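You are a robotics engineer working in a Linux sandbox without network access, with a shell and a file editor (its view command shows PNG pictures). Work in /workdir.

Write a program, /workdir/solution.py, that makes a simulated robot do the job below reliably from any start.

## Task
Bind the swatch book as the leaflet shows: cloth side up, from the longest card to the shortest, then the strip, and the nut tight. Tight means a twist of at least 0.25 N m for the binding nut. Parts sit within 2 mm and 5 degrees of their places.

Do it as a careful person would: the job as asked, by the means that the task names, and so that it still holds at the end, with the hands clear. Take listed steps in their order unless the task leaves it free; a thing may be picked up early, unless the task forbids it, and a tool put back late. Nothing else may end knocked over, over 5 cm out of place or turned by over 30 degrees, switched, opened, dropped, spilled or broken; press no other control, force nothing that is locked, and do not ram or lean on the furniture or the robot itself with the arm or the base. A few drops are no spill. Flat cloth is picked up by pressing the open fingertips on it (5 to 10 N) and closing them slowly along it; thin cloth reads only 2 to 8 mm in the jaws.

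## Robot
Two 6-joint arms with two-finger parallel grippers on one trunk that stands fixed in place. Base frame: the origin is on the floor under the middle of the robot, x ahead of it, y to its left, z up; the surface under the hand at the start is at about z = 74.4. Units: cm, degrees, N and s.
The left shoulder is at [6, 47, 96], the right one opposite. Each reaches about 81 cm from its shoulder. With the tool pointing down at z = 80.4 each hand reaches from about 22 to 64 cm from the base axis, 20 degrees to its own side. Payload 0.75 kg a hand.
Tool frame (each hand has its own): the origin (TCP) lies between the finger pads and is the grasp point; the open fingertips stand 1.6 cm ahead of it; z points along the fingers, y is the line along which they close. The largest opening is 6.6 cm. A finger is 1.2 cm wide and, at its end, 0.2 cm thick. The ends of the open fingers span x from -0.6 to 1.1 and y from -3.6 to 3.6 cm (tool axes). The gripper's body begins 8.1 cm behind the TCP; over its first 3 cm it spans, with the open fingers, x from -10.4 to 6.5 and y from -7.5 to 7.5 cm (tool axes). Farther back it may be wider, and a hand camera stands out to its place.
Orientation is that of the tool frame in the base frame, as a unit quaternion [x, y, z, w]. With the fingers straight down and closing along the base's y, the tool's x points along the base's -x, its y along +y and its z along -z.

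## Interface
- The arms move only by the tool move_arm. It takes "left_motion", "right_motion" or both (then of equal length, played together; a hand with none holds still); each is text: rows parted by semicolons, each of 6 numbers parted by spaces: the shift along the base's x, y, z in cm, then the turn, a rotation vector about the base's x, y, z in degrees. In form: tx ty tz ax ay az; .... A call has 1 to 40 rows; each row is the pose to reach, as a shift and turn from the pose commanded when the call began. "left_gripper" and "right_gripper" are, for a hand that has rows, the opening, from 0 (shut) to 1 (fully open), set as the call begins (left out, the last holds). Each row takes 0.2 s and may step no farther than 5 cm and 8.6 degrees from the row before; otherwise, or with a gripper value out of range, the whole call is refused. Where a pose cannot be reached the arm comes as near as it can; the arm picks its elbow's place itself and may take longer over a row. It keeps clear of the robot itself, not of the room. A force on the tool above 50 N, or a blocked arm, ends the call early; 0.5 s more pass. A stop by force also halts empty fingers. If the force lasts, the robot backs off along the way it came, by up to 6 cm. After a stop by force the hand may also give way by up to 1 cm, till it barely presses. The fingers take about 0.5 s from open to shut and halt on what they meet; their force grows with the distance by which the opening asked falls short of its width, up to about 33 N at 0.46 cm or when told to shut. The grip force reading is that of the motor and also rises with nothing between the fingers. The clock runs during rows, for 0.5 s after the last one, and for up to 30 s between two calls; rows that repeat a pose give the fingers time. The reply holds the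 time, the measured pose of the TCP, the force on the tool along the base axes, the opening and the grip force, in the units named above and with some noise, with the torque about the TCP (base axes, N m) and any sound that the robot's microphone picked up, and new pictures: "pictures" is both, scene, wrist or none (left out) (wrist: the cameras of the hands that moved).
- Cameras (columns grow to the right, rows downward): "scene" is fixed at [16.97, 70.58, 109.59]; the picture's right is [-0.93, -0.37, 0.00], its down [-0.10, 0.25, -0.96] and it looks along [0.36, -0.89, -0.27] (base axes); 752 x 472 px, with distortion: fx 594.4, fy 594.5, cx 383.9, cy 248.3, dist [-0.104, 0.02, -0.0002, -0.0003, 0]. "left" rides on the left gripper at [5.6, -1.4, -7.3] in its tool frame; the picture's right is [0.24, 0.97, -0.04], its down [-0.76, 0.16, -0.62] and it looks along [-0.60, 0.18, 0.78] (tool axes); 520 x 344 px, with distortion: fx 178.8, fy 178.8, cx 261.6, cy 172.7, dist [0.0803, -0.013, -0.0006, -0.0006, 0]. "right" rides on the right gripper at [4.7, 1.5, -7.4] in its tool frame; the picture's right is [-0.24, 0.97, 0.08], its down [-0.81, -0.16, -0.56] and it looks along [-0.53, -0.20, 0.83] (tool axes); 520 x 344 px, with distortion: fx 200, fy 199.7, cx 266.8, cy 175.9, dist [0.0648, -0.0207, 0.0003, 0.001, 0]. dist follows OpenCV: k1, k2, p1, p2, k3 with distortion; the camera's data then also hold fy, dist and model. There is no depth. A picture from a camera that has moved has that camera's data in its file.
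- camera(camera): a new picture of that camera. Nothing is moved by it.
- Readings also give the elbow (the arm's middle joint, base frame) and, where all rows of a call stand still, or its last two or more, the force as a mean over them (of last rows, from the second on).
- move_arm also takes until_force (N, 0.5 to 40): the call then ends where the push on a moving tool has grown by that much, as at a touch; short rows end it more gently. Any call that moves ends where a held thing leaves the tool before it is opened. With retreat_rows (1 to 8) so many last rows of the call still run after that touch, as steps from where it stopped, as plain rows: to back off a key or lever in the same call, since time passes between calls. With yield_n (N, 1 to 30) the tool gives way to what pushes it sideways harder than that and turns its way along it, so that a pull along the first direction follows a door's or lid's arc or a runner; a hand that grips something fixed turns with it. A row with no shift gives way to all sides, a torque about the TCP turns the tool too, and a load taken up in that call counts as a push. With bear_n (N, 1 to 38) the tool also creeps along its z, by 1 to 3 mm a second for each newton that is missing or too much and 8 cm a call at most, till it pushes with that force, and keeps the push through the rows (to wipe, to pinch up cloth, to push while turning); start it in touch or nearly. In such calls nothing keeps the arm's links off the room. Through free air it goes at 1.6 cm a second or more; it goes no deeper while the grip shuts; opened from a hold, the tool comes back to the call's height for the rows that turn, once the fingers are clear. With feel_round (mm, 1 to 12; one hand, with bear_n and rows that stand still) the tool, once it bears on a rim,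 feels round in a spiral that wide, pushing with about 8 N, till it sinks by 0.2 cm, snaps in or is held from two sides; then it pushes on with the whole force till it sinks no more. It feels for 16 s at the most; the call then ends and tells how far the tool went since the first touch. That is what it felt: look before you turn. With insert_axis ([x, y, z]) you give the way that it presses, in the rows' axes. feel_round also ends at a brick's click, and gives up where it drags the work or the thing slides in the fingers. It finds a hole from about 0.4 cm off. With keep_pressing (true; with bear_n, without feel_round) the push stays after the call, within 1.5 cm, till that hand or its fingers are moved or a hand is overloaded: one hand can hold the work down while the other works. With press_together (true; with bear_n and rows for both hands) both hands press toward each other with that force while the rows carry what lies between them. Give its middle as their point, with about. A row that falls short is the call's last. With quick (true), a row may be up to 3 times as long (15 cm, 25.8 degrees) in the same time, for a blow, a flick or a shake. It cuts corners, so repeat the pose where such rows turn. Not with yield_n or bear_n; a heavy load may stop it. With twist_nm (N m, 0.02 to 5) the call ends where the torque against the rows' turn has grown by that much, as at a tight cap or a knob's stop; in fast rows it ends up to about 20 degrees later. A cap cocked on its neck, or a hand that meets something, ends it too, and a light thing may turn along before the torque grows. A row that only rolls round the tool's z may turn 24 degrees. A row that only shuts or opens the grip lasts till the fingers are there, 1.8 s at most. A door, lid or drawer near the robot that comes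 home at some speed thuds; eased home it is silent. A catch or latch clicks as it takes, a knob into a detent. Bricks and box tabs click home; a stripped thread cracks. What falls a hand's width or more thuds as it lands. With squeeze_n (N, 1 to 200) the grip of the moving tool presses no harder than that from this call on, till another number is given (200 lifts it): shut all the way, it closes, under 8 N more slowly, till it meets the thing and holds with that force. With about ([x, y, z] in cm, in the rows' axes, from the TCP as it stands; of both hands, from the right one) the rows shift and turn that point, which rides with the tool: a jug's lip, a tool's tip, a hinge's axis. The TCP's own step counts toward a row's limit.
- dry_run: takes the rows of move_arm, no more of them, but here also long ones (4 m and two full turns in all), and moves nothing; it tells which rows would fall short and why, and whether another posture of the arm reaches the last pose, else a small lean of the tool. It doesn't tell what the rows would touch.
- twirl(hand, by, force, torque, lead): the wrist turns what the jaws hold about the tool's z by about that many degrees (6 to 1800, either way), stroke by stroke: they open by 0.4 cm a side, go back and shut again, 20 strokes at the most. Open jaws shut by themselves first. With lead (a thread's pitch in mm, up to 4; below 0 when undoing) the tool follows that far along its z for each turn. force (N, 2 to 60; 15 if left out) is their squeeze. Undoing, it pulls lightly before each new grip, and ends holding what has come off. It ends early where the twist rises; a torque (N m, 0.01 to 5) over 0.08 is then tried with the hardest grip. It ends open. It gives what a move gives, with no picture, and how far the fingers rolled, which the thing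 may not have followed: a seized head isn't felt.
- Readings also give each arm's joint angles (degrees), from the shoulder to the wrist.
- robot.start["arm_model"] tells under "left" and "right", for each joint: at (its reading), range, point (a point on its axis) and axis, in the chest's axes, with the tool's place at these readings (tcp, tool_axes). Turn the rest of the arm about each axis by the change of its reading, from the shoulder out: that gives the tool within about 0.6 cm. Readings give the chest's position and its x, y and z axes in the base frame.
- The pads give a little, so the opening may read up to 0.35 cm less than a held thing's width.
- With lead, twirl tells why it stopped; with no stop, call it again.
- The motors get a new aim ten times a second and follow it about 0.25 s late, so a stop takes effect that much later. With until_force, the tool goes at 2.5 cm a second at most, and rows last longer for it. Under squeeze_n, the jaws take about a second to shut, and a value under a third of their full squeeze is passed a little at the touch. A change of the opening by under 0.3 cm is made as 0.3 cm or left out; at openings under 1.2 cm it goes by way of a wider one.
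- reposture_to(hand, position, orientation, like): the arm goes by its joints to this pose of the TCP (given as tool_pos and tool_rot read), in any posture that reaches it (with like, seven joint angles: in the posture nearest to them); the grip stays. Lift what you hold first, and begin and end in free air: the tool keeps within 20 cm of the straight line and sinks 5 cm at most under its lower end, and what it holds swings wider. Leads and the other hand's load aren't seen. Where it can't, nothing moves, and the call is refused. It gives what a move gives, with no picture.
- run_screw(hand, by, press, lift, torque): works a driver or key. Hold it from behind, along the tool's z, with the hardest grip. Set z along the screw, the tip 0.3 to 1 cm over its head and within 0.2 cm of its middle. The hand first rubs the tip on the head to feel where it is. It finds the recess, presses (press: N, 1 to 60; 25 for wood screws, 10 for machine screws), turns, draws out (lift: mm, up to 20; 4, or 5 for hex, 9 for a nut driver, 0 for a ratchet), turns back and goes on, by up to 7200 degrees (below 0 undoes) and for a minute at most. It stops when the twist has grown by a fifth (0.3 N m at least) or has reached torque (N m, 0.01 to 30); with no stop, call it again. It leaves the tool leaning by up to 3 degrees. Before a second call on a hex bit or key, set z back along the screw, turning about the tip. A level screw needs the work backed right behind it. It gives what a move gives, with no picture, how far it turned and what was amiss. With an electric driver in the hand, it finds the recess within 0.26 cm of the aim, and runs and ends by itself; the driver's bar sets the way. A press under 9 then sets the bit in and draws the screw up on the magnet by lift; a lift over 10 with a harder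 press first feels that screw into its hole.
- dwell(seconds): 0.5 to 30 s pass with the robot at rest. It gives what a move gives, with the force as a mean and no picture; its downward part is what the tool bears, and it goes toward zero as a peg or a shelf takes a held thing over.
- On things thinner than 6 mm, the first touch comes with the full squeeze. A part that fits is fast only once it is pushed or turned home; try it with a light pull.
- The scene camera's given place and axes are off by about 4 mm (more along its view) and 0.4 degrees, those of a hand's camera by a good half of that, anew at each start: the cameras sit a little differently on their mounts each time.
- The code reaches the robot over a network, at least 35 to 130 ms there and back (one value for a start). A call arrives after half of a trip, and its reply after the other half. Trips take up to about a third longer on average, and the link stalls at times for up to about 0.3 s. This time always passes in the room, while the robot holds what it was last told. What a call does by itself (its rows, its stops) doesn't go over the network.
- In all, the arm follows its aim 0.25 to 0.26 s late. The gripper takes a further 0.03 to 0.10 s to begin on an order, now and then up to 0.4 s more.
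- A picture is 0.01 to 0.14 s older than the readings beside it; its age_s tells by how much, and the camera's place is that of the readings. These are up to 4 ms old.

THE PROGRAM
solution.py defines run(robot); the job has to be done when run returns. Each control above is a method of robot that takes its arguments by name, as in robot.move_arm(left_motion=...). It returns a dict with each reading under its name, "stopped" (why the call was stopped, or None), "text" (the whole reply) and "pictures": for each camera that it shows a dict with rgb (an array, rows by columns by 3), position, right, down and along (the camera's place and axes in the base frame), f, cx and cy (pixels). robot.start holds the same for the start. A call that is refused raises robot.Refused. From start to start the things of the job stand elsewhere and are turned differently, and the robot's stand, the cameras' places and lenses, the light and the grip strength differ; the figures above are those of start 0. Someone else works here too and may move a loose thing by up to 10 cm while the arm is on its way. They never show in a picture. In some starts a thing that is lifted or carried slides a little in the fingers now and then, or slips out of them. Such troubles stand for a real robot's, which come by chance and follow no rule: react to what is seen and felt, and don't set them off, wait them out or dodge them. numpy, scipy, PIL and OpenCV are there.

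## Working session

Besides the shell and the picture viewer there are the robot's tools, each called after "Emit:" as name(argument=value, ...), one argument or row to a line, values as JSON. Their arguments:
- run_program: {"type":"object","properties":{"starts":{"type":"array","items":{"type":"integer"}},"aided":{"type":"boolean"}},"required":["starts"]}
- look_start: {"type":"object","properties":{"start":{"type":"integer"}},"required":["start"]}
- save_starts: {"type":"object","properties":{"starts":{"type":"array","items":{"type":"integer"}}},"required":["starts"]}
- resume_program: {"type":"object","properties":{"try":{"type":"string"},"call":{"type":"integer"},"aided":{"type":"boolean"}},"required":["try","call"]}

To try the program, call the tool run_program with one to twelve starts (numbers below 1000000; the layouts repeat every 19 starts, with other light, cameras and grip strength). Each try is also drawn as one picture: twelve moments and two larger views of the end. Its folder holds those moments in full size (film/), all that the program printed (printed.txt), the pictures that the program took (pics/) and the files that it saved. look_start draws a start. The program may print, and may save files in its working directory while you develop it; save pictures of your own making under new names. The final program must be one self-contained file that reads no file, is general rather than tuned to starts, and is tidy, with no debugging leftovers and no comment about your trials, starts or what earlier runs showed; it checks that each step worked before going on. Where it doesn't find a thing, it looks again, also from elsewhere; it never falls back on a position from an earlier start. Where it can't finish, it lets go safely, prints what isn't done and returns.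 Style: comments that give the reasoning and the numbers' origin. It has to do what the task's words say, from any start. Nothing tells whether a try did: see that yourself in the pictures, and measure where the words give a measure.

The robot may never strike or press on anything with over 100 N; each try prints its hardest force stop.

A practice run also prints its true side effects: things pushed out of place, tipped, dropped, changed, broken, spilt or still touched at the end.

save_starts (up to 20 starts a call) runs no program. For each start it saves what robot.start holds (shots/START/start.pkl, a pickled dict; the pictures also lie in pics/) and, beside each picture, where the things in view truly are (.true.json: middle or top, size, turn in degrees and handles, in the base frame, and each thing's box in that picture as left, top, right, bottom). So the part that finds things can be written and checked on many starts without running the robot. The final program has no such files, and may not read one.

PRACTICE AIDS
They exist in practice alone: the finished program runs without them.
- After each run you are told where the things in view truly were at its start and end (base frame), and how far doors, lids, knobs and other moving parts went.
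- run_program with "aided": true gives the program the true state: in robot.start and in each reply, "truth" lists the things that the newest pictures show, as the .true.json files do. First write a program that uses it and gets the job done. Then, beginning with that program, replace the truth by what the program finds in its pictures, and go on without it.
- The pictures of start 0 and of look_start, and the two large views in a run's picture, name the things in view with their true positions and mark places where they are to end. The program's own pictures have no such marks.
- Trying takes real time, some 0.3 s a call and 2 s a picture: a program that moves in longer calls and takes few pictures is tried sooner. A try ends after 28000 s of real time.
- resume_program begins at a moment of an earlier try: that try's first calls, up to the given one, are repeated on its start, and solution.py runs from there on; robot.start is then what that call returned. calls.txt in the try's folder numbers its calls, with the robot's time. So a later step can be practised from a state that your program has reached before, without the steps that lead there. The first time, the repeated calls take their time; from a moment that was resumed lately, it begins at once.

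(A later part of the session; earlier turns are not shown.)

View /workdir/v/a.png

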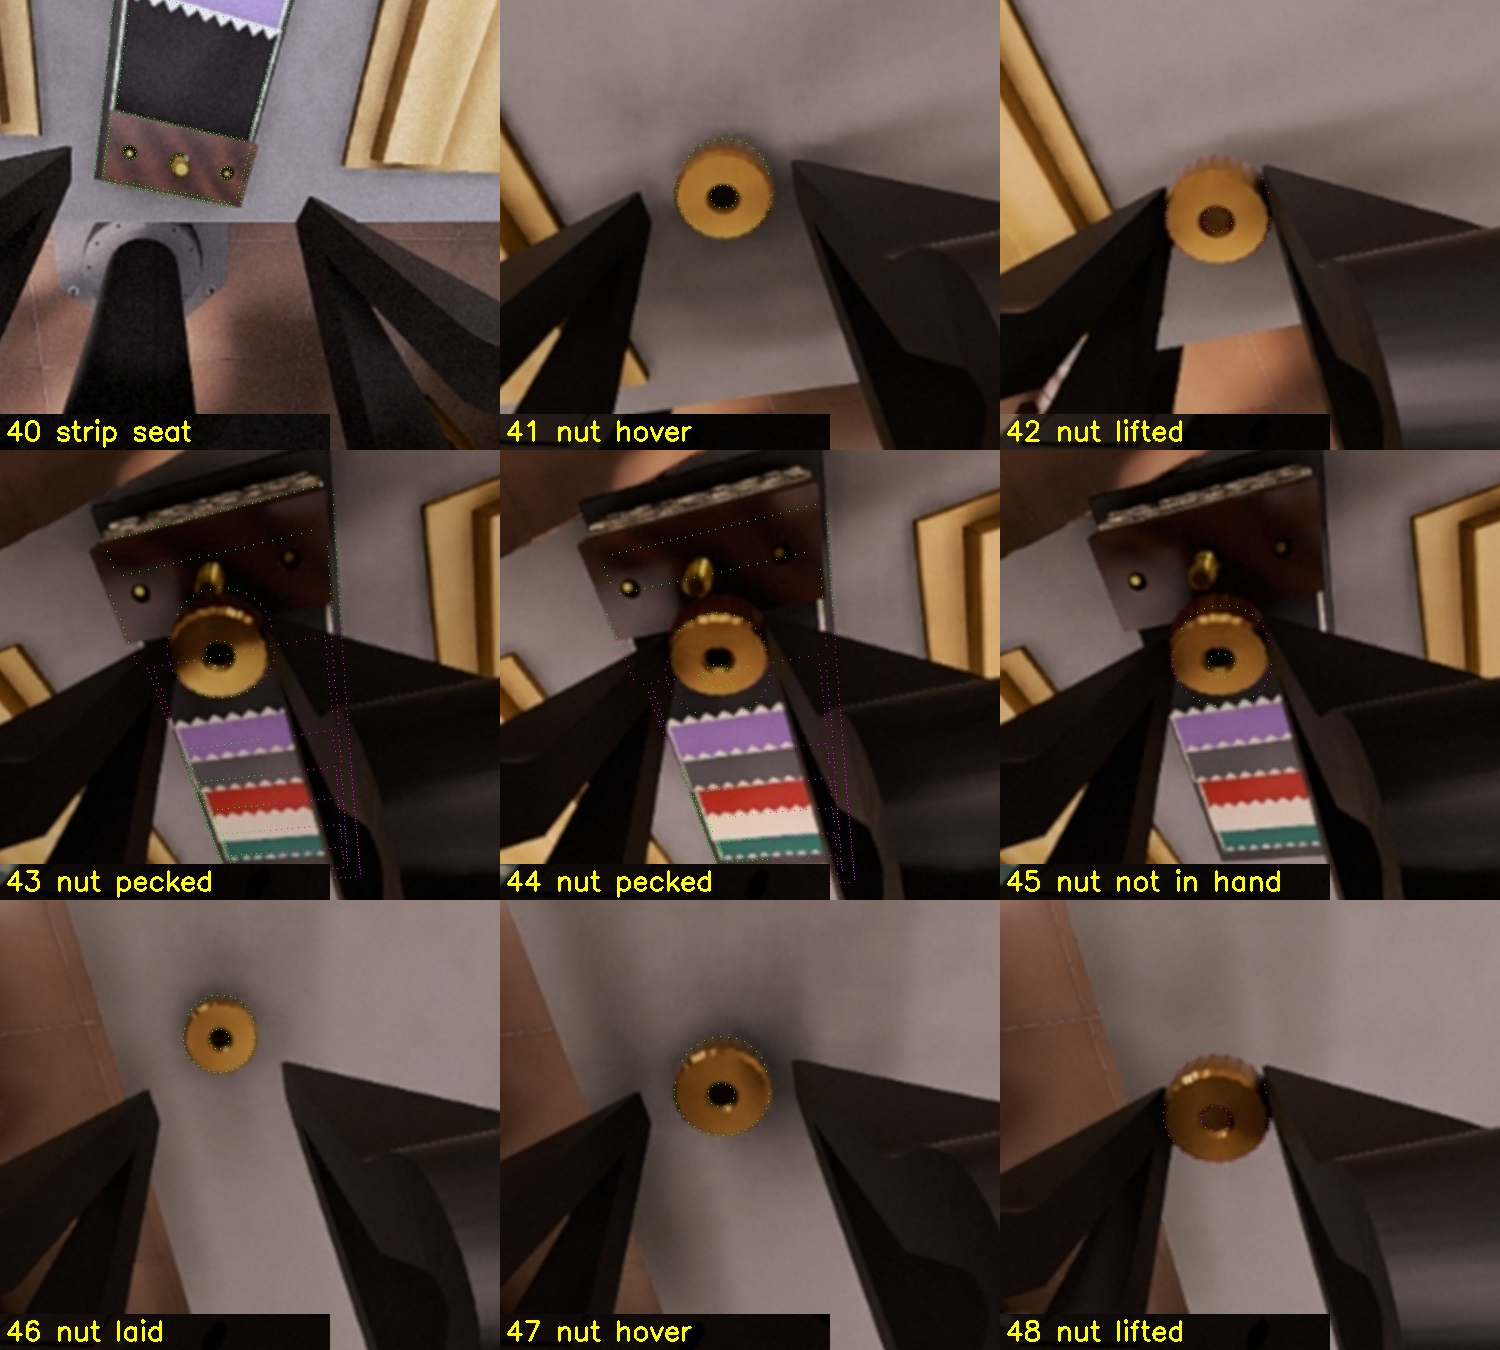

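```bash
cd /workdir && wc -l src/*.py && cat src/p1.py src/p2.py
```

```text
   78 src/p1.py
  158 src/p2.py
  136 src/p3.py
  187 src/p4.py
  169 src/p5.py
  202 src/p6.py
  498 src/p7.py
 1428 total
import copy

import cv2
import numpy as np
from scipy.optimize import least_squares, linear_sum_assignment
from scipy.spatial.transform import Rotation

DEG = np.pi / 180


class Failed(Exception):
    """A step that could not be done."""


class Lost(Failed):
    def __init__(self, part):
        super().__init__('the %s is not where it was' % part.name)
        self.part = part


def pose(shift=(0, 0, 0), turn=(0, 0, 0)):
    """4 x 4 transform from a shift and a rotation vector."""
    T = np.eye(4)
    T[:3, :3] = cv2.Rodrigues(np.array(turn, float))[0]
    T[:3, 3] = shift
    return T


def at(x=0., y=0., z=0., yaw=0.):
    return pose((x, y, z), (0, 0, yaw))


def pitch(angle):
    return pose(turn=(0, angle, 0))


def inv(T):
    return np.linalg.inv(T)


def apply(T, points):
    """Transform points. A stack of transforms gives a stack of point sets."""
    shift = T[..., None, :3, 3] if T.ndim > 2 else T[:3, 3]
    return np.asarray(points, float) @ T[..., :3, :3].swapaxes(-1, -2) + shift


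def rotvec(T):
    return Rotation.from_matrix(T[:3, :3]).as_rotvec()


def yaw_of(T):
    return np.arctan2(-T[0, 1], T[1, 1])


def tilt_of(T):
    return np.arccos(np.clip(T[..., 2, 2], -1, 1))


def level(T):
    return at(*T[:3, 3], yaw_of(T))


def squared(T):
    """A lying part's tilt is measured to about 3 degrees: less than 4 is taken as none."""
    return level(T) if tilt_of(T) < 4 * DEG else T


def wrap(angle):
    return (angle + np.pi) % (2 * np.pi) - np.pi


def norm(v):
    return np.linalg.norm(v, axis=-1)


def unit(v):
    return v / (norm(v)[..., None] + 1e-9)


class Arm:
    """One arm: its kinematics, the errors of its readings, and moves that allow for its soft joints."""

    # A joint starts to move only when its aim leads it by about this much (friction).
    FRICTION = np.array([.3, .72, .42, .1, .1, .32]) * DEG

    def __init__(self, robot, name):
        self.robot, self.name = robot, name
        self.side = 1 if name == 'left' else -1
        model = robot.start['arm_model'][name]
        points = np.array(model['point'])
        self.shoulder = np.round(points[1] + robot.start['chest position'], 1)
        self.upper, self.fore = norm(points[3] - points[1]), norm(points[5] - points[3])
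        self.hand = norm(model['tcp'] - points[5])
        # The upper arm is cranked: it leans by a fixed angle more than the shoulder reads.
        elbow, outward = points[3] - points[1], unit((points[5] - points[1])[:2])
        self.crank = np.arctan2(elbow[:2] @ outward, elbow[2]) - model['at'][1] * DEG
        self.limits = np.delete(model['range'], 2, axis=0) * DEG
        # Errors found by calibration: joint zeros (6), camera in the tool (3), foot of the arm (3).
        self.errors = np.zeros(12)
        self.friction, self.drift = self.FRICTION.copy(), np.zeros(6)
        self.aim, self.balance = None, np.ones(3, np.float32)
        self.read(robot.start)
        picture = robot.start['pictures'][name]
        axes = np.array([picture['right'], picture['down'], picture['along']]).T
        self.mount = inv(self.reading) @ pose(picture['position'], rotvec(axes))

    def forward(self, q):
        return (at(*self.shoulder, q[0]) @ pitch(q[1] + self.crank) @ at(z=self.upper)
                @ pitch(q[2] - self.crank) @ at(z=self.fore, yaw=q[3])
                @ pitch(q[4]) @ at(z=self.hand, yaw=q[5]))

    def wrist(self, T):
        return T[..., :3, 3] - self.hand * T[..., :3, 2] - self.shoulder

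    def inverse(self, T, least_bend=0.):
        w = self.wrist(T).reshape(-1, 3)
        bend = np.arccos(np.clip((norm(w) ** 2 - self.upper ** 2 - self.fore ** 2) / (2 * self.upper * self.fore),
                                 -1, np.cos(least_bend)))
        waist = np.arctan2(w[:, 1], w[:, 0])
        rise = (np.arctan2(norm(w[:, :2]), w[:, 2])
                - np.arctan2(self.fore * np.sin(bend), self.upper + self.fore * np.cos(bend)))
        M = Rotation.from_euler('ZY', np.c_[waist, rise + bend]).inv().as_matrix() @ T.reshape(-1, 4, 4)[:, :3, :3]
        q = np.c_[waist, rise - self.crank, bend + self.crank, np.arctan2(M[:, 1, 2], M[:, 0, 2]),
                  tilt_of(M), np.arctan2(M[:, 2, 1], -M[:, 2, 0])]
        return q.reshape(*T.shape[:-2], 6)

    def true_pose(self, q):
        return at(*self.errors[9:]) @ self.forward(q + self.errors[:6])

    def joints_for(self, T):
        q = self.inverse(at(*-self.errors[9:]) @ T, self.least_bend) - self.errors[:6]
        q[..., 5] = wrap(q[..., 5])
        return q

    @property
    def least_bend(self):
        """Fully stretched, the arm can't be steered along its length."""
        return 14 * DEG + max(self.errors[2], 0)

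    @property
    def tool(self):
        return self.true_pose(self.q)

    def strain(self, T):
        """A cost of true poses: 0 with room to spare, about 3 at the end of the reach or of a joint, steep beyond."""
        reach = (self.upper + self.fore) * np.cos(self.least_bend / 2)
        spare = reach - norm(self.wrist(T) - self.errors[9:])
        q = self.joints_for(T)
        play = np.minimum(q - self.limits[:, 0], self.limits[:, 1] - q) / DEG / [3, 1.2, 3, 3, 3, 4]
        spare = np.minimum(spare, play.min(-1) - 1)
        return np.maximum(3 - spare, 0) ** 2 / 3 + 50 * np.maximum(-spare, 0)

    def read(self, reply):
        self.reply = reply
        self.reading = pose(reply[self.name + '_tool_pos'],
                            Rotation.from_quat(reply[self.name + '_tool_rot']).as_rotvec())
        self.q = self.inverse(self.reading)
        self.width = reply[self.name + '_gripper_width']

    def sag(self, q):
        """The lead that shoulder and elbow need to carry the arm's weight: it grows with the lever."""
        lever = self.upper * np.sin(q[1] + self.crank) + self.fore * np.sin(q[1] + q[2])
        return np.array([0, -1.35 * lever / 55, -.5, 0, 0, 0]) * DEG + self.drift

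    def reposture(self, T):
        """Go by the joints to a pose as read. After it the arm's aim is known exactly."""
        self.read(self.robot.reposture_to(hand=self.name, position=T[:3, 3].tolist(),
                                          orientation=Rotation.from_matrix(T[:3, :3]).as_quat().tolist()))
        self.aim = T

    def send(self, aims, opening=None, **options):
        rows = [np.r_[T[:3, 3] - self.aim[:3, 3], rotvec(T @ inv(self.aim)) / DEG] for T in aims]
        options[self.name + '_motion'] = '; '.join(' '.join('%.4f' % v for v in row) for row in rows)
        if opening is not None:
            options[self.name + '_gripper'] = float(np.clip(opening / OPENING, 0, 1))
        self.read(self.robot.move_arm(**options))
        self.aim = aims[-1]
        if self.reply['stopped']:
            self.aim = self.forward(self.q + self.sag(self.q))
            raise Failed(self.reply['stopped'])

    def move(self, goal, step=3., learn=True, **options):
        """Move the joints evenly to a true pose, each led by its friction and its load."""
        end = np.clip(self.joints_for(goal), self.limits[:, 0] + DEG, self.limits[:, 1] - DEG)
        start, way = self.q, end - self.q
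        sense = np.clip(way / (.08 * DEG), -1, 1)
        lead = sense * self.friction
        marks = [self.forward(start + way * s) for s in np.linspace(0, 1, 9)]
        count = max(max(norm(b[:3, 3] - a[:3, 3]) / step, norm(rotvec(b @ inv(a))) / (8 * DEG))
                    for a, b in zip(marks, marks[1:])) * 8
        shares = np.linspace(0, 1, int(count) + 2)
        if count > 1:
            shares = np.r_[shares[:-1], 1 - .3 * shares[1], 1]
        aims = [self.forward(q + lead + self.sag(q)) for q in start + shares[:, None] * way]
        slack = aims[0][:3, 3] - self.aim[:3, 3]
        aims[:0] = [at(*slack * s) @ self.aim for s in np.linspace(0, 1, int(norm(slack) / 4) + 2)[1:-1]]
        for i in range(0, len(aims), 20):
            self.send(aims[i:i + 20], **options)
        if learn:
            miss = np.clip(end - self.q, -.5 * DEG, .5 * DEG)
            self.drift += .15 * miss
            self.friction = np.clip(self.friction + .05 * miss * sense, .6 * self.FRICTION, 1.5 * self.FRICTION)

    def settle(self, goal, within, tries=5):
        """Each move ends a millimetre or so off, by chance: repeat it till the readings are near enough."""
        for _ in range(tries):
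            self.move(goal, step=1)
            if np.all(np.abs(apply(inv(goal), self.tool[:3, 3])) < within):
                break

    def swing(self, goal, **options):
        """A long move. It goes by stages, so that the hand turns about the vertical and its load stays level."""
        start, way, tool = self.q, self.joints_for(goal) - self.q, self.tool
        turn = way[0] - way[5]
        turn += wrap(yaw_of(goal @ inv(tool)) - turn)
        lean = rotvec(inv(at(yaw=turn) @ tool) @ goal)
        for s in np.linspace(0, 1, int(np.abs(way).max() / (50 * DEG)) + 2)[1:-1]:
            T = at(yaw=s * turn) @ tool @ pose(turn=s * lean)
            self.move(at(*self.wrist(self.true_pose(start + s * way)) - self.wrist(T)) @ T, **options)
        self.move(goal, **options)

    def roll(self, angle, rate):
        """Turn the hand about its own axis by `rate` a row. Returns the torque about that axis."""
        self.send([self.aim @ at(yaw=a) for a in np.linspace(0, angle, int(abs(angle) / rate) + 2)[1:]])
        return abs(self.reply[self.name + '_wrist_torque'] @ self.reading[:3, 2])

    def grip(self, opening, rows=3, **options):
        self.send([self.aim] * rows, opening, **options)

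    def look(self):
        self.send([self.aim], pictures='wrist')
        return View(self, self.reply['pictures'][self.name])


OPENING = 6.6
DOWN = pitch(np.pi)
```

```bash
cd /workdir && cat src/p3.py src/p4.py
```

```text
# Corners of one finger with its knuckle, from its inner face outward (tool axes).
FINGER = np.array([[.6, 0, 1.6], [.6, .3, 1.6], [-.6, 0, 1.6], [-.6, .3, 1.6], [1.1, 2.2, -2.2], [1.3, 3.6, -3],
                   [1.3, 4.2, -4.3], [1.3, 3.5, -5.5], [-1.3, 4.2, -4.3], [-1.3, 3.5, -5.5], [1.3, 0, -6],
                   [-1.6, 0, -6], [-1.6, 0, -7.5], [1, 0, -7.5], [0, 3, -7.5]])


class View:
    """A hand camera's picture, placed by the arm's calibration as it stands."""

    def __init__(self, arm, picture):
        self.arm, self.q, self.rgb = arm, arm.q, picture['rgb']
        self.focal = np.array([picture['f'], picture['fy']])
        self.centre = np.array([picture['cx'], picture['cy']])
        self.dist = np.array(picture['dist'], float)
        self.smooth = cv2.GaussianBlur(self.rgb.astype(np.float32), (0, 0), .7) * arm.balance
        self.free = np.pad(np.ones(np.subtract(self.rgb.shape[:2], 6), np.uint8), 3)
        self.place()
        for side in (-1, 1):
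            self.hide(apply(self.tool, (FINGER + [0, arm.width / 2, 0]) * [1, side, 1]), 5)

    def placed(self):
        tool = self.arm.true_pose(self.q)
        return tool, tool @ at(*self.arm.errors[6:9]) @ self.arm.mount

    def place(self):
        self.tool, self.camera = self.placed()
        self.eye = self.camera[:3, 3]

    def hide(self, corners, margin):
        """Rule out what lies behind a convex body."""
        points = np.concatenate([s * corners[:, None] + (1 - s) * corners for s in (0, .2, .35, .5)]).reshape(-1, 3)
        ahead = (points - self.eye) @ self.camera[:3, 2] > .3
        if ahead.any():
            hull = cv2.convexHull(self.project(points[ahead]).round().astype(np.int32))
            cv2.fillConvexPoly(self.free, hull, 0)
            cv2.polylines(self.free, [hull], True, 0, 2 * margin)

    def project(self, points):
        local = (points - self.eye) @ self.camera[:3, :3]
        x = local[..., :2] / np.maximum(local[..., 2:], .05)
        r2 = np.minimum((x * x).sum(-1, keepdims=True), 3.)
        k = self.dist
        skew = 2 * k[2:4] * x[..., :1] * x[..., 1:] + k[3:1:-1] * (r2 + 2 * x * x)
        return (x * (1 + k[0] * r2 + k[1] * r2 ** 2) + np.clip(skew, -.05, .05)) * self.focal + self.centre

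    def sees(self, points):
        pixel = np.clip(self.project(points), 0, np.subtract(self.free.shape[::-1], 1)).round().astype(int)
        return (self.free[pixel[..., 1], pixel[..., 0]] > 0) & (unit(points - self.eye) @ self.camera[:3, 2] > .53)

    def rays(self, pixels):
        """Directions of pixels in the camera's own axes."""
        K = np.array([[self.focal[0], 0, self.centre[0]], [0, self.focal[1], self.centre[1]], [0, 0, 1]])
        x = cv2.undistortPointsIter(np.array(pixels, float).reshape(-1, 1, 2), K, self.dist, None, None, (3, 30, 1e-6))
        return unit(np.c_[x[:, 0], np.ones(len(x))])

    def colours(self, points):
        pixels = self.project(points).astype(np.float32)
        found = cv2.remap(self.smooth, pixels.reshape(len(pixels), -1, 2), None, cv2.INTER_LINEAR,
                          borderMode=cv2.BORDER_REPLICATE)
        return found.reshape(points.shape)

    def from_above(self, z, slant=2.2):
        """The picture drawn onto the level z: colours, where they are valid, and their places."""
        span = (self.eye[2] - z) * np.sqrt(slant ** 2 - 1)
        low = np.maximum(np.floor(self.eye[:2] - span), MAP_LOW)
        high = np.minimum(np.ceil(self.eye[:2] + span), MAP_HIGH)
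        points = grid(low, high, z, MAP_RES)
        valid = self.sees(points) & (norm(points[..., :2] - self.eye[:2]) < span)
        return self.colours(points), valid, points


MAP_LOW, MAP_HIGH, MAP_RES = np.array([8, -65]), np.array([88, 65]), 8


def grid(low, high, z, res):
    x, y = np.meshgrid(np.arange(low[0], high[0], 1 / res), np.arange(low[1], high[1], 1 / res), indexing='ij')
    return np.dstack([x, y, np.full_like(x, z)])


def match_views(views, z):
    """Features seen twice, as rows (view, view, ray, ray). Drawn from above, all views look alike."""
    sift, features, rows = cv2.SIFT_create(contrastThreshold=.015), [], []
    for index, view in enumerate(views):
        image, valid, points = view.from_above(z, 2.6)
        keys, marks = sift.detectAndCompute(cv2.cvtColor(image, cv2.COLOR_RGB2GRAY).astype(np.uint8),
                                            cv2.erode(valid.astype(np.uint8), np.ones((7, 7))))
        if len(keys) > 1:
            places = points[0, 0] + np.array([(k.pt[1], k.pt[0], 0) for k in keys]) / MAP_RES
            features.append((index, places, view.rays(view.project(places)), marks,
                             np.array([k.angle * DEG for k in keys]), np.array([k.size for k in keys])))
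    for n, (i, places, rays, marks, angles, sizes) in enumerate(features):
        for j, places2, rays2, marks2, angles2, _ in features[:n]:
            gap = np.sqrt(np.abs((marks ** 2).sum(1)[:, None] + (marks2 ** 2).sum(1) - 2 * marks @ marks2.T))
            gap[(norm(places[:, None] - places2) > 8) | (np.abs(wrap(angles[:, None] - angles2)) > 30 * DEG)] = 999
            best, ranked = gap.argmin(1), np.sort(gap, 1)
            clear = (ranked[:, 0] < 220) & (ranked[:, 0] < .75 * ranked[:, 1]) & (sizes < 16)
            rows += [(i, j, *rays[k], *rays2[best[k]]) for k in np.nonzero(clear)[0]]
    return np.array(rows)


def calibrate(arms, views, matches):
    """Find the arms' errors that make the rays of matched features meet. Returns the points where they do."""
    i, j = matches[:, :2].T.astype(int)
    readings = np.array([v.arm.forward(v.q)[:3, 3] for v in views])
    spread, first = np.tile(ERROR_SPREAD, len(arms)), np.concatenate([arm.errors for arm in arms])

    def rays(errors):
        for arm, values in zip(arms, errors.reshape(len(arms), -1)):
            arm.errors = values.copy()
        for view in views:
            view.place()
        T = np.array([v.camera for v in views])
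        return (np.einsum('nij,nj->ni', T[i, :3, :3], matches[:, 2:5]), T[i, :3, 3],
                np.einsum('nij,nj->ni', T[j, :3, :3], matches[:, 5:8]), T[j, :3, 3] - T[i, :3, 3])

    def misses(x, soft):
        a, _, b, base = rays(first + x * spread)
        pixels = 190 * (np.cross(a, b) * base).sum(1) / np.sqrt(norm(np.cross(a, base)) ** 2
                                                                 + norm(np.cross(b, base)) ** 2 + .1)
        # On the whole the tool is where it is read, within some millimetres.
        off = np.array([v.tool[:3, 3] for v in views]) - readings
        return np.r_[np.sign(pixels) * np.sqrt(np.log1p((pixels / soft) ** 2)), x, off.ravel() / 1.]

    x = np.zeros(len(spread))
    for soft in (8, 2, .7):
        x = least_squares(misses, x, args=(soft,), max_nfev=12).x
    a, eye, b, base = rays(first + x * spread)
    across = np.cross(a, b)
    meet = (norm(across) > .15) & (np.abs((unit(across) * base).sum(1)) < .25)
    depth = (np.cross(base, b) * across).sum(1) / (norm(across) ** 2 + 1e-9)
    return (eye + a * depth[:, None])[meet]


ERROR_SPREAD = np.r_[np.array([1, 1, 1, 3, 2, 3]) * DEG, .03, .03, .03, .3, .3, .3]


# An edge point is a row: place (3), direction (3), outward normal (3) and the mix of colour
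# channels that gets brighter along the normal (3); all zero stands for any change of colour.
WHITER, BRIGHTER, ANY = np.array([0, .5, .5]), np.ones(3) / 3, np.zeros(3)


def line(a, b, normal, mix, step=.25):
    a, b = np.array(a, float), np.array(b, float)
    count = max(3, int(norm(b - a) / step))
    return np.c_[np.linspace(a, b, count + 2)[1:-1], np.tile(np.r_[unit(b - a), normal, mix], (count, 1))]


def circle(centre, radius, mix, count=12):
    angles = np.arange(count) * 2 * np.pi / count
    out = np.c_[np.cos(angles), np.sin(angles), 0 * angles]
    return np.c_[centre + radius * out, np.cross([0, 0, 1], out), out, np.tile(mix, (count, 1))]


def rectangle(back, front, half, mix):
    return np.r_[line([front, -half, 0], [front, half, 0], [1, 0, 0], mix),
                 line([back, -half, 0], [back, half, 0], [-1, 0, 0], mix),
                 line([back, half, 0], [front, half, 0], [0, 1, 0], mix),
                 line([back, -half, 0], [front, -half, 0], [0, -1, 0], mix)]


def facing(edges, eye):
    return ((eye - edges[:, :3]) * edges[:, 6:9]).sum(1) > 0


def silhouette(edges, eye, depth):
    """Where a side face is in view, the outline runs along its lower edge."""
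    edges[facing(edges, eye), 2] -= depth
    return edges


def find_edges(view, T, edges, radius):
    """Search across each edge. Gives places, pixels per cm of their shift, misses in pixels and weights."""
    places = apply(T, edges[:, :3])
    seen = view.sees(places)
    edges, places = edges[seen], places[seen]
    if not seen.any():
        return places, places, places[:, 0], places[:, 0]
    pixels = view.project(places)
    slope = np.stack([(view.project(places + .01 * e) - pixels) / .01 for e in np.eye(3)], 1)
    along = unit(np.einsum('ni,nij->nj', edges[:, 3:6] @ T[:3, :3].T, slope))
    across = along[:, ::-1] * [1, -1]
    across *= np.sign(np.einsum('ni,nij,nj->n', edges[:, 6:9] @ T[:3, :3].T, slope, across))[:, None]
    steps = np.arange(-radius - 1, radius + 1.01, .5)
    probes = pixels[:, None] + steps[:, None] * across[:, None]
    profile = sum(cv2.remap(view.smooth, (probes + s * along[:, None]).astype(np.float32), None, cv2.INTER_CUBIC,
                            borderMode=cv2.BORDER_REPLICATE) for s in (-.7, .7)) / 2
    change, mix = profile[:, 2:] - profile[:, :-2], edges[:, None, 9:]
    rise = np.where(mix.any(2), (change * mix).sum(2), norm(change) / np.sqrt(3))
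    peak = (rise[:, 1:-1] >= rise[:, 2:]) & (rise[:, 1:-1] > rise[:, :-2])
    merit = np.sqrt(np.maximum(peak * rise[:, 1:-1], 0)) * np.exp(-.5 * (steps[2:-2] / radius) ** 2)
    k, n = merit.argmax(1), np.arange(len(places))
    before, top, after = rise[n, k], rise[n, k + 1], rise[n, k + 2]
    miss = steps[k + 2] + np.clip(.25 * (before - after) / np.minimum(before - 2 * top + after, -1e-6), -.5, .5)
    weight = np.clip((top * peak[n, k] - 1.5) / 6, 0, 1)
    return places, np.einsum('nij,nj->ni', slope, across), miss, weight


def fit(T, model, views, spread, radii=(6, 4, 3, 2, 2), anchor=None):
    """Move a body's pose till its edges lie on the pictures' edges.

    `spread` tells how far it may plausibly shift (3), turn (3) and grow (1), in the axes of `anchor`.
    Returns the pose, the growth, and the share and number of the visible edge points that were found.
    """
    anchor = level(T) if anchor is None else anchor
    start, x, prior = inv(anchor) @ T, np.zeros(7), 1 / np.square(spread)
    for radius in radii:
        rows, misses, weights = [], [], []
        for view in views:
            edges = model(apply(inv(T), view.eye))
            edges[:, :3] *= 1 + x[6]
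            places, slope, miss, weight = find_edges(view, T, edges, radius)
            local = slope @ anchor[:3, :3]
            rows.append(np.c_[local, np.cross(apply(inv(anchor), places) - x[:3], local),
                              ((places - T[:3, 3]) * slope).sum(1)])
            misses.append(miss)
            weights.append(weight)
        A, miss, weight = np.concatenate(rows), np.concatenate(misses), np.concatenate(weights)
        step = np.zeros(7)
        for soft in (radius, radius / 2, radius / 4):
            w = weight / (1 + ((miss - A @ step) / soft) ** 2) / radius
            step = np.linalg.solve(A.T @ (A * w[:, None]) + np.diag(prior), A.T @ (miss * w) - prior * x)
        x += step
        T = anchor @ pose(x[:3], x[3:6]) @ start
    found = (weight * (np.abs(miss - A @ step) < 1.)).sum()
    return T, x[6], found / max(len(miss), 1), found


class Part:
    """A part of the book. Its frame lies on its top face at the middle hole, with x toward the head."""

    def __init__(self, kind, scale, T, length=None):
        self.kind, self.scale, self.T = kind, scale, T
        self.held, self.snags, self.layers, self.height = None, [], [], None
        self.length = length or {'back': BACK_LENGTH, 'strip': 2 * HEAD, 'nut': 2 * NUT_RADIUS}[kind]
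        self.name = 'card %d' % (CARD_LENGTHS.index(length) + 1) if kind == 'card' else kind

    def outline(self, eye):
        """The edges, but for the holes, as seen from a point of the part's frame."""
        eye = eye / self.scale
        if self.kind == 'back':
            edges = silhouette(rectangle(BACK_HEAD - BACK_LENGTH, BACK_HEAD, BACK_HALF, BRIGHTER), eye, THICK['back'])
        elif self.kind == 'nut':
            edges = silhouette(circle([0, 0, -.1], NUT_RADIUS - GLARE, ANY, 36), eye, .88)
        elif self.kind == 'strip':
            edges = silhouette(rectangle(GLARE - HEAD, HEAD - GLARE, HALF - GLARE, ANY), eye, THICK['strip'])
        else:
            tail, half = HEAD - self.length, HALF - RIM
            edges = silhouette(rectangle(tail - GLARE, HEAD + GLARE, HALF + GLARE, -WHITER), eye, THICK['card'] / 2)
            # In the hand's shadow the white head may be darker than what lies behind it.
            edges[edges[:, 0] > CLOTH, 9:] = ANY
            edges = np.r_[edges, line([CLOTH, -half, 0], [CLOTH, half, 0], [1, 0, 0], WHITER),
                          line([tail + .5, half, 0], [CLOTH, half, 0], [0, 1, 0], WHITER),
                          line([tail + .5, -half, 0], [CLOTH, -half, 0], [0, -1, 0], WHITER)]
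        edges[:, :3] *= self.scale
        return edges

    def edges(self, eye):
        """All edges in view. The back's include those of the layers on it, which hide one another."""
        edges = self.outline(eye)
        for layer in self.layers:
            rays = (eye - edges[:, :3]) / (eye[2] - edges[:, 2:3])
            crossings = [edges[:, :3] + share * (layer.height - edges[:, 2:3]) * rays for share in (0, .5, 1)]
            own = layer.outline(eye - [0, 0, layer.height])
            own[:, 2] += layer.height
            edges = np.r_[edges[layer.gap(crossings, np.eye(4)).min(0) > .1], own]
        for y, radius in {'back': [], 'nut': HOLES[:1]}.get(self.kind, HOLES):
            edges = np.r_[edges, circle([0, y * self.scale, -.1 * (self.kind == 'nut')], radius * self.scale, BRIGHTER)]
        return edges

    @property
    def stack(self):
        return sum(layer.thick for layer in self.layers)

    @property
    def thick(self):
        return THICK[self.kind] * self.scale

    @property
    def half(self):
        return {'back': BACK_HALF, 'nut': NUT_RADIUS}.get(self.kind, HALF) * self.scale

    @property
    def head(self):
        return {'back': BACK_HEAD, 'nut': NUT_RADIUS}.get(self.kind, HEAD) * self.scale

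    @property
    def tail(self):
        return self.head - self.length * self.scale

    def gap(self, points, T=None):
        """How far points lie outside the outline, seen from above."""
        local = apply(inv(level(self.T if T is None else T)), points)
        return np.max([local[..., 0] - self.head, self.tail - local[..., 0], np.abs(local[..., 1]) - self.half], 0)

    def corners(self, T=None):
        box = [[x, y, z] for x in (self.head, self.tail) for y in (self.half, -self.half) for z in (0, -self.thick)]
        return apply(self.T if T is None else T, box)


HEAD, HALF, RIM, CLOTH = 1.3, 2.8, .15, -1.35
HOLES = ((0, .33), (1.9, .23), (-1.9, .23))
BACK_HEAD, BACK_LENGTH, BACK_HALF = 1.9, 18.4, 3.4
NUT_RADIUS = 1.22
GLARE = .02
POST_HEIGHT, PIN_HEIGHT = 3.8, 2.6
THICK = {'back': .4, 'card': .3, 'strip': .8, 'nut': 1.4}
CARD_LENGTHS = (16.5, 14.5, 12.5, 10.5, 8.5, 6.5)


def find_fingers(arm, views):
    """Find how the camera truly sits in the hand: in the mean of many pictures only the open fingers stay sharp."""
    outline = (([.79, 3.31, 1.58], [-.2, 3.32, 1.58], [0, -1, 0]), ([-.2, 3.32, 1.58], [-.47, 3.32, 0], [0, -1, 0]),
               ([.79, 3.31, 1.58], [1, 3.9, .6], [1, 0, 1]))
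    edges = np.concatenate([line(a * m, b * m, n * m, BRIGHTER, .15)
                            for m in np.array([[1, 1, 1], [1, -1, 1]]) for a, b, n in outline])
    mean = copy.copy(views[0])
    mean.smooth, mean.free = np.mean([v.smooth for v in views], 0), np.ones_like(mean.free)
    T, _, share, _ = fit(mean.tool, lambda eye: edges.copy(), [mean], [1, 1, 1] + [1e-5] * 4,
                         (14, 10, 6, 4, 2, 2), mean.tool)
    arm.errors[6:9] -= apply(inv(mean.tool), T[:3, 3])
    return share
```

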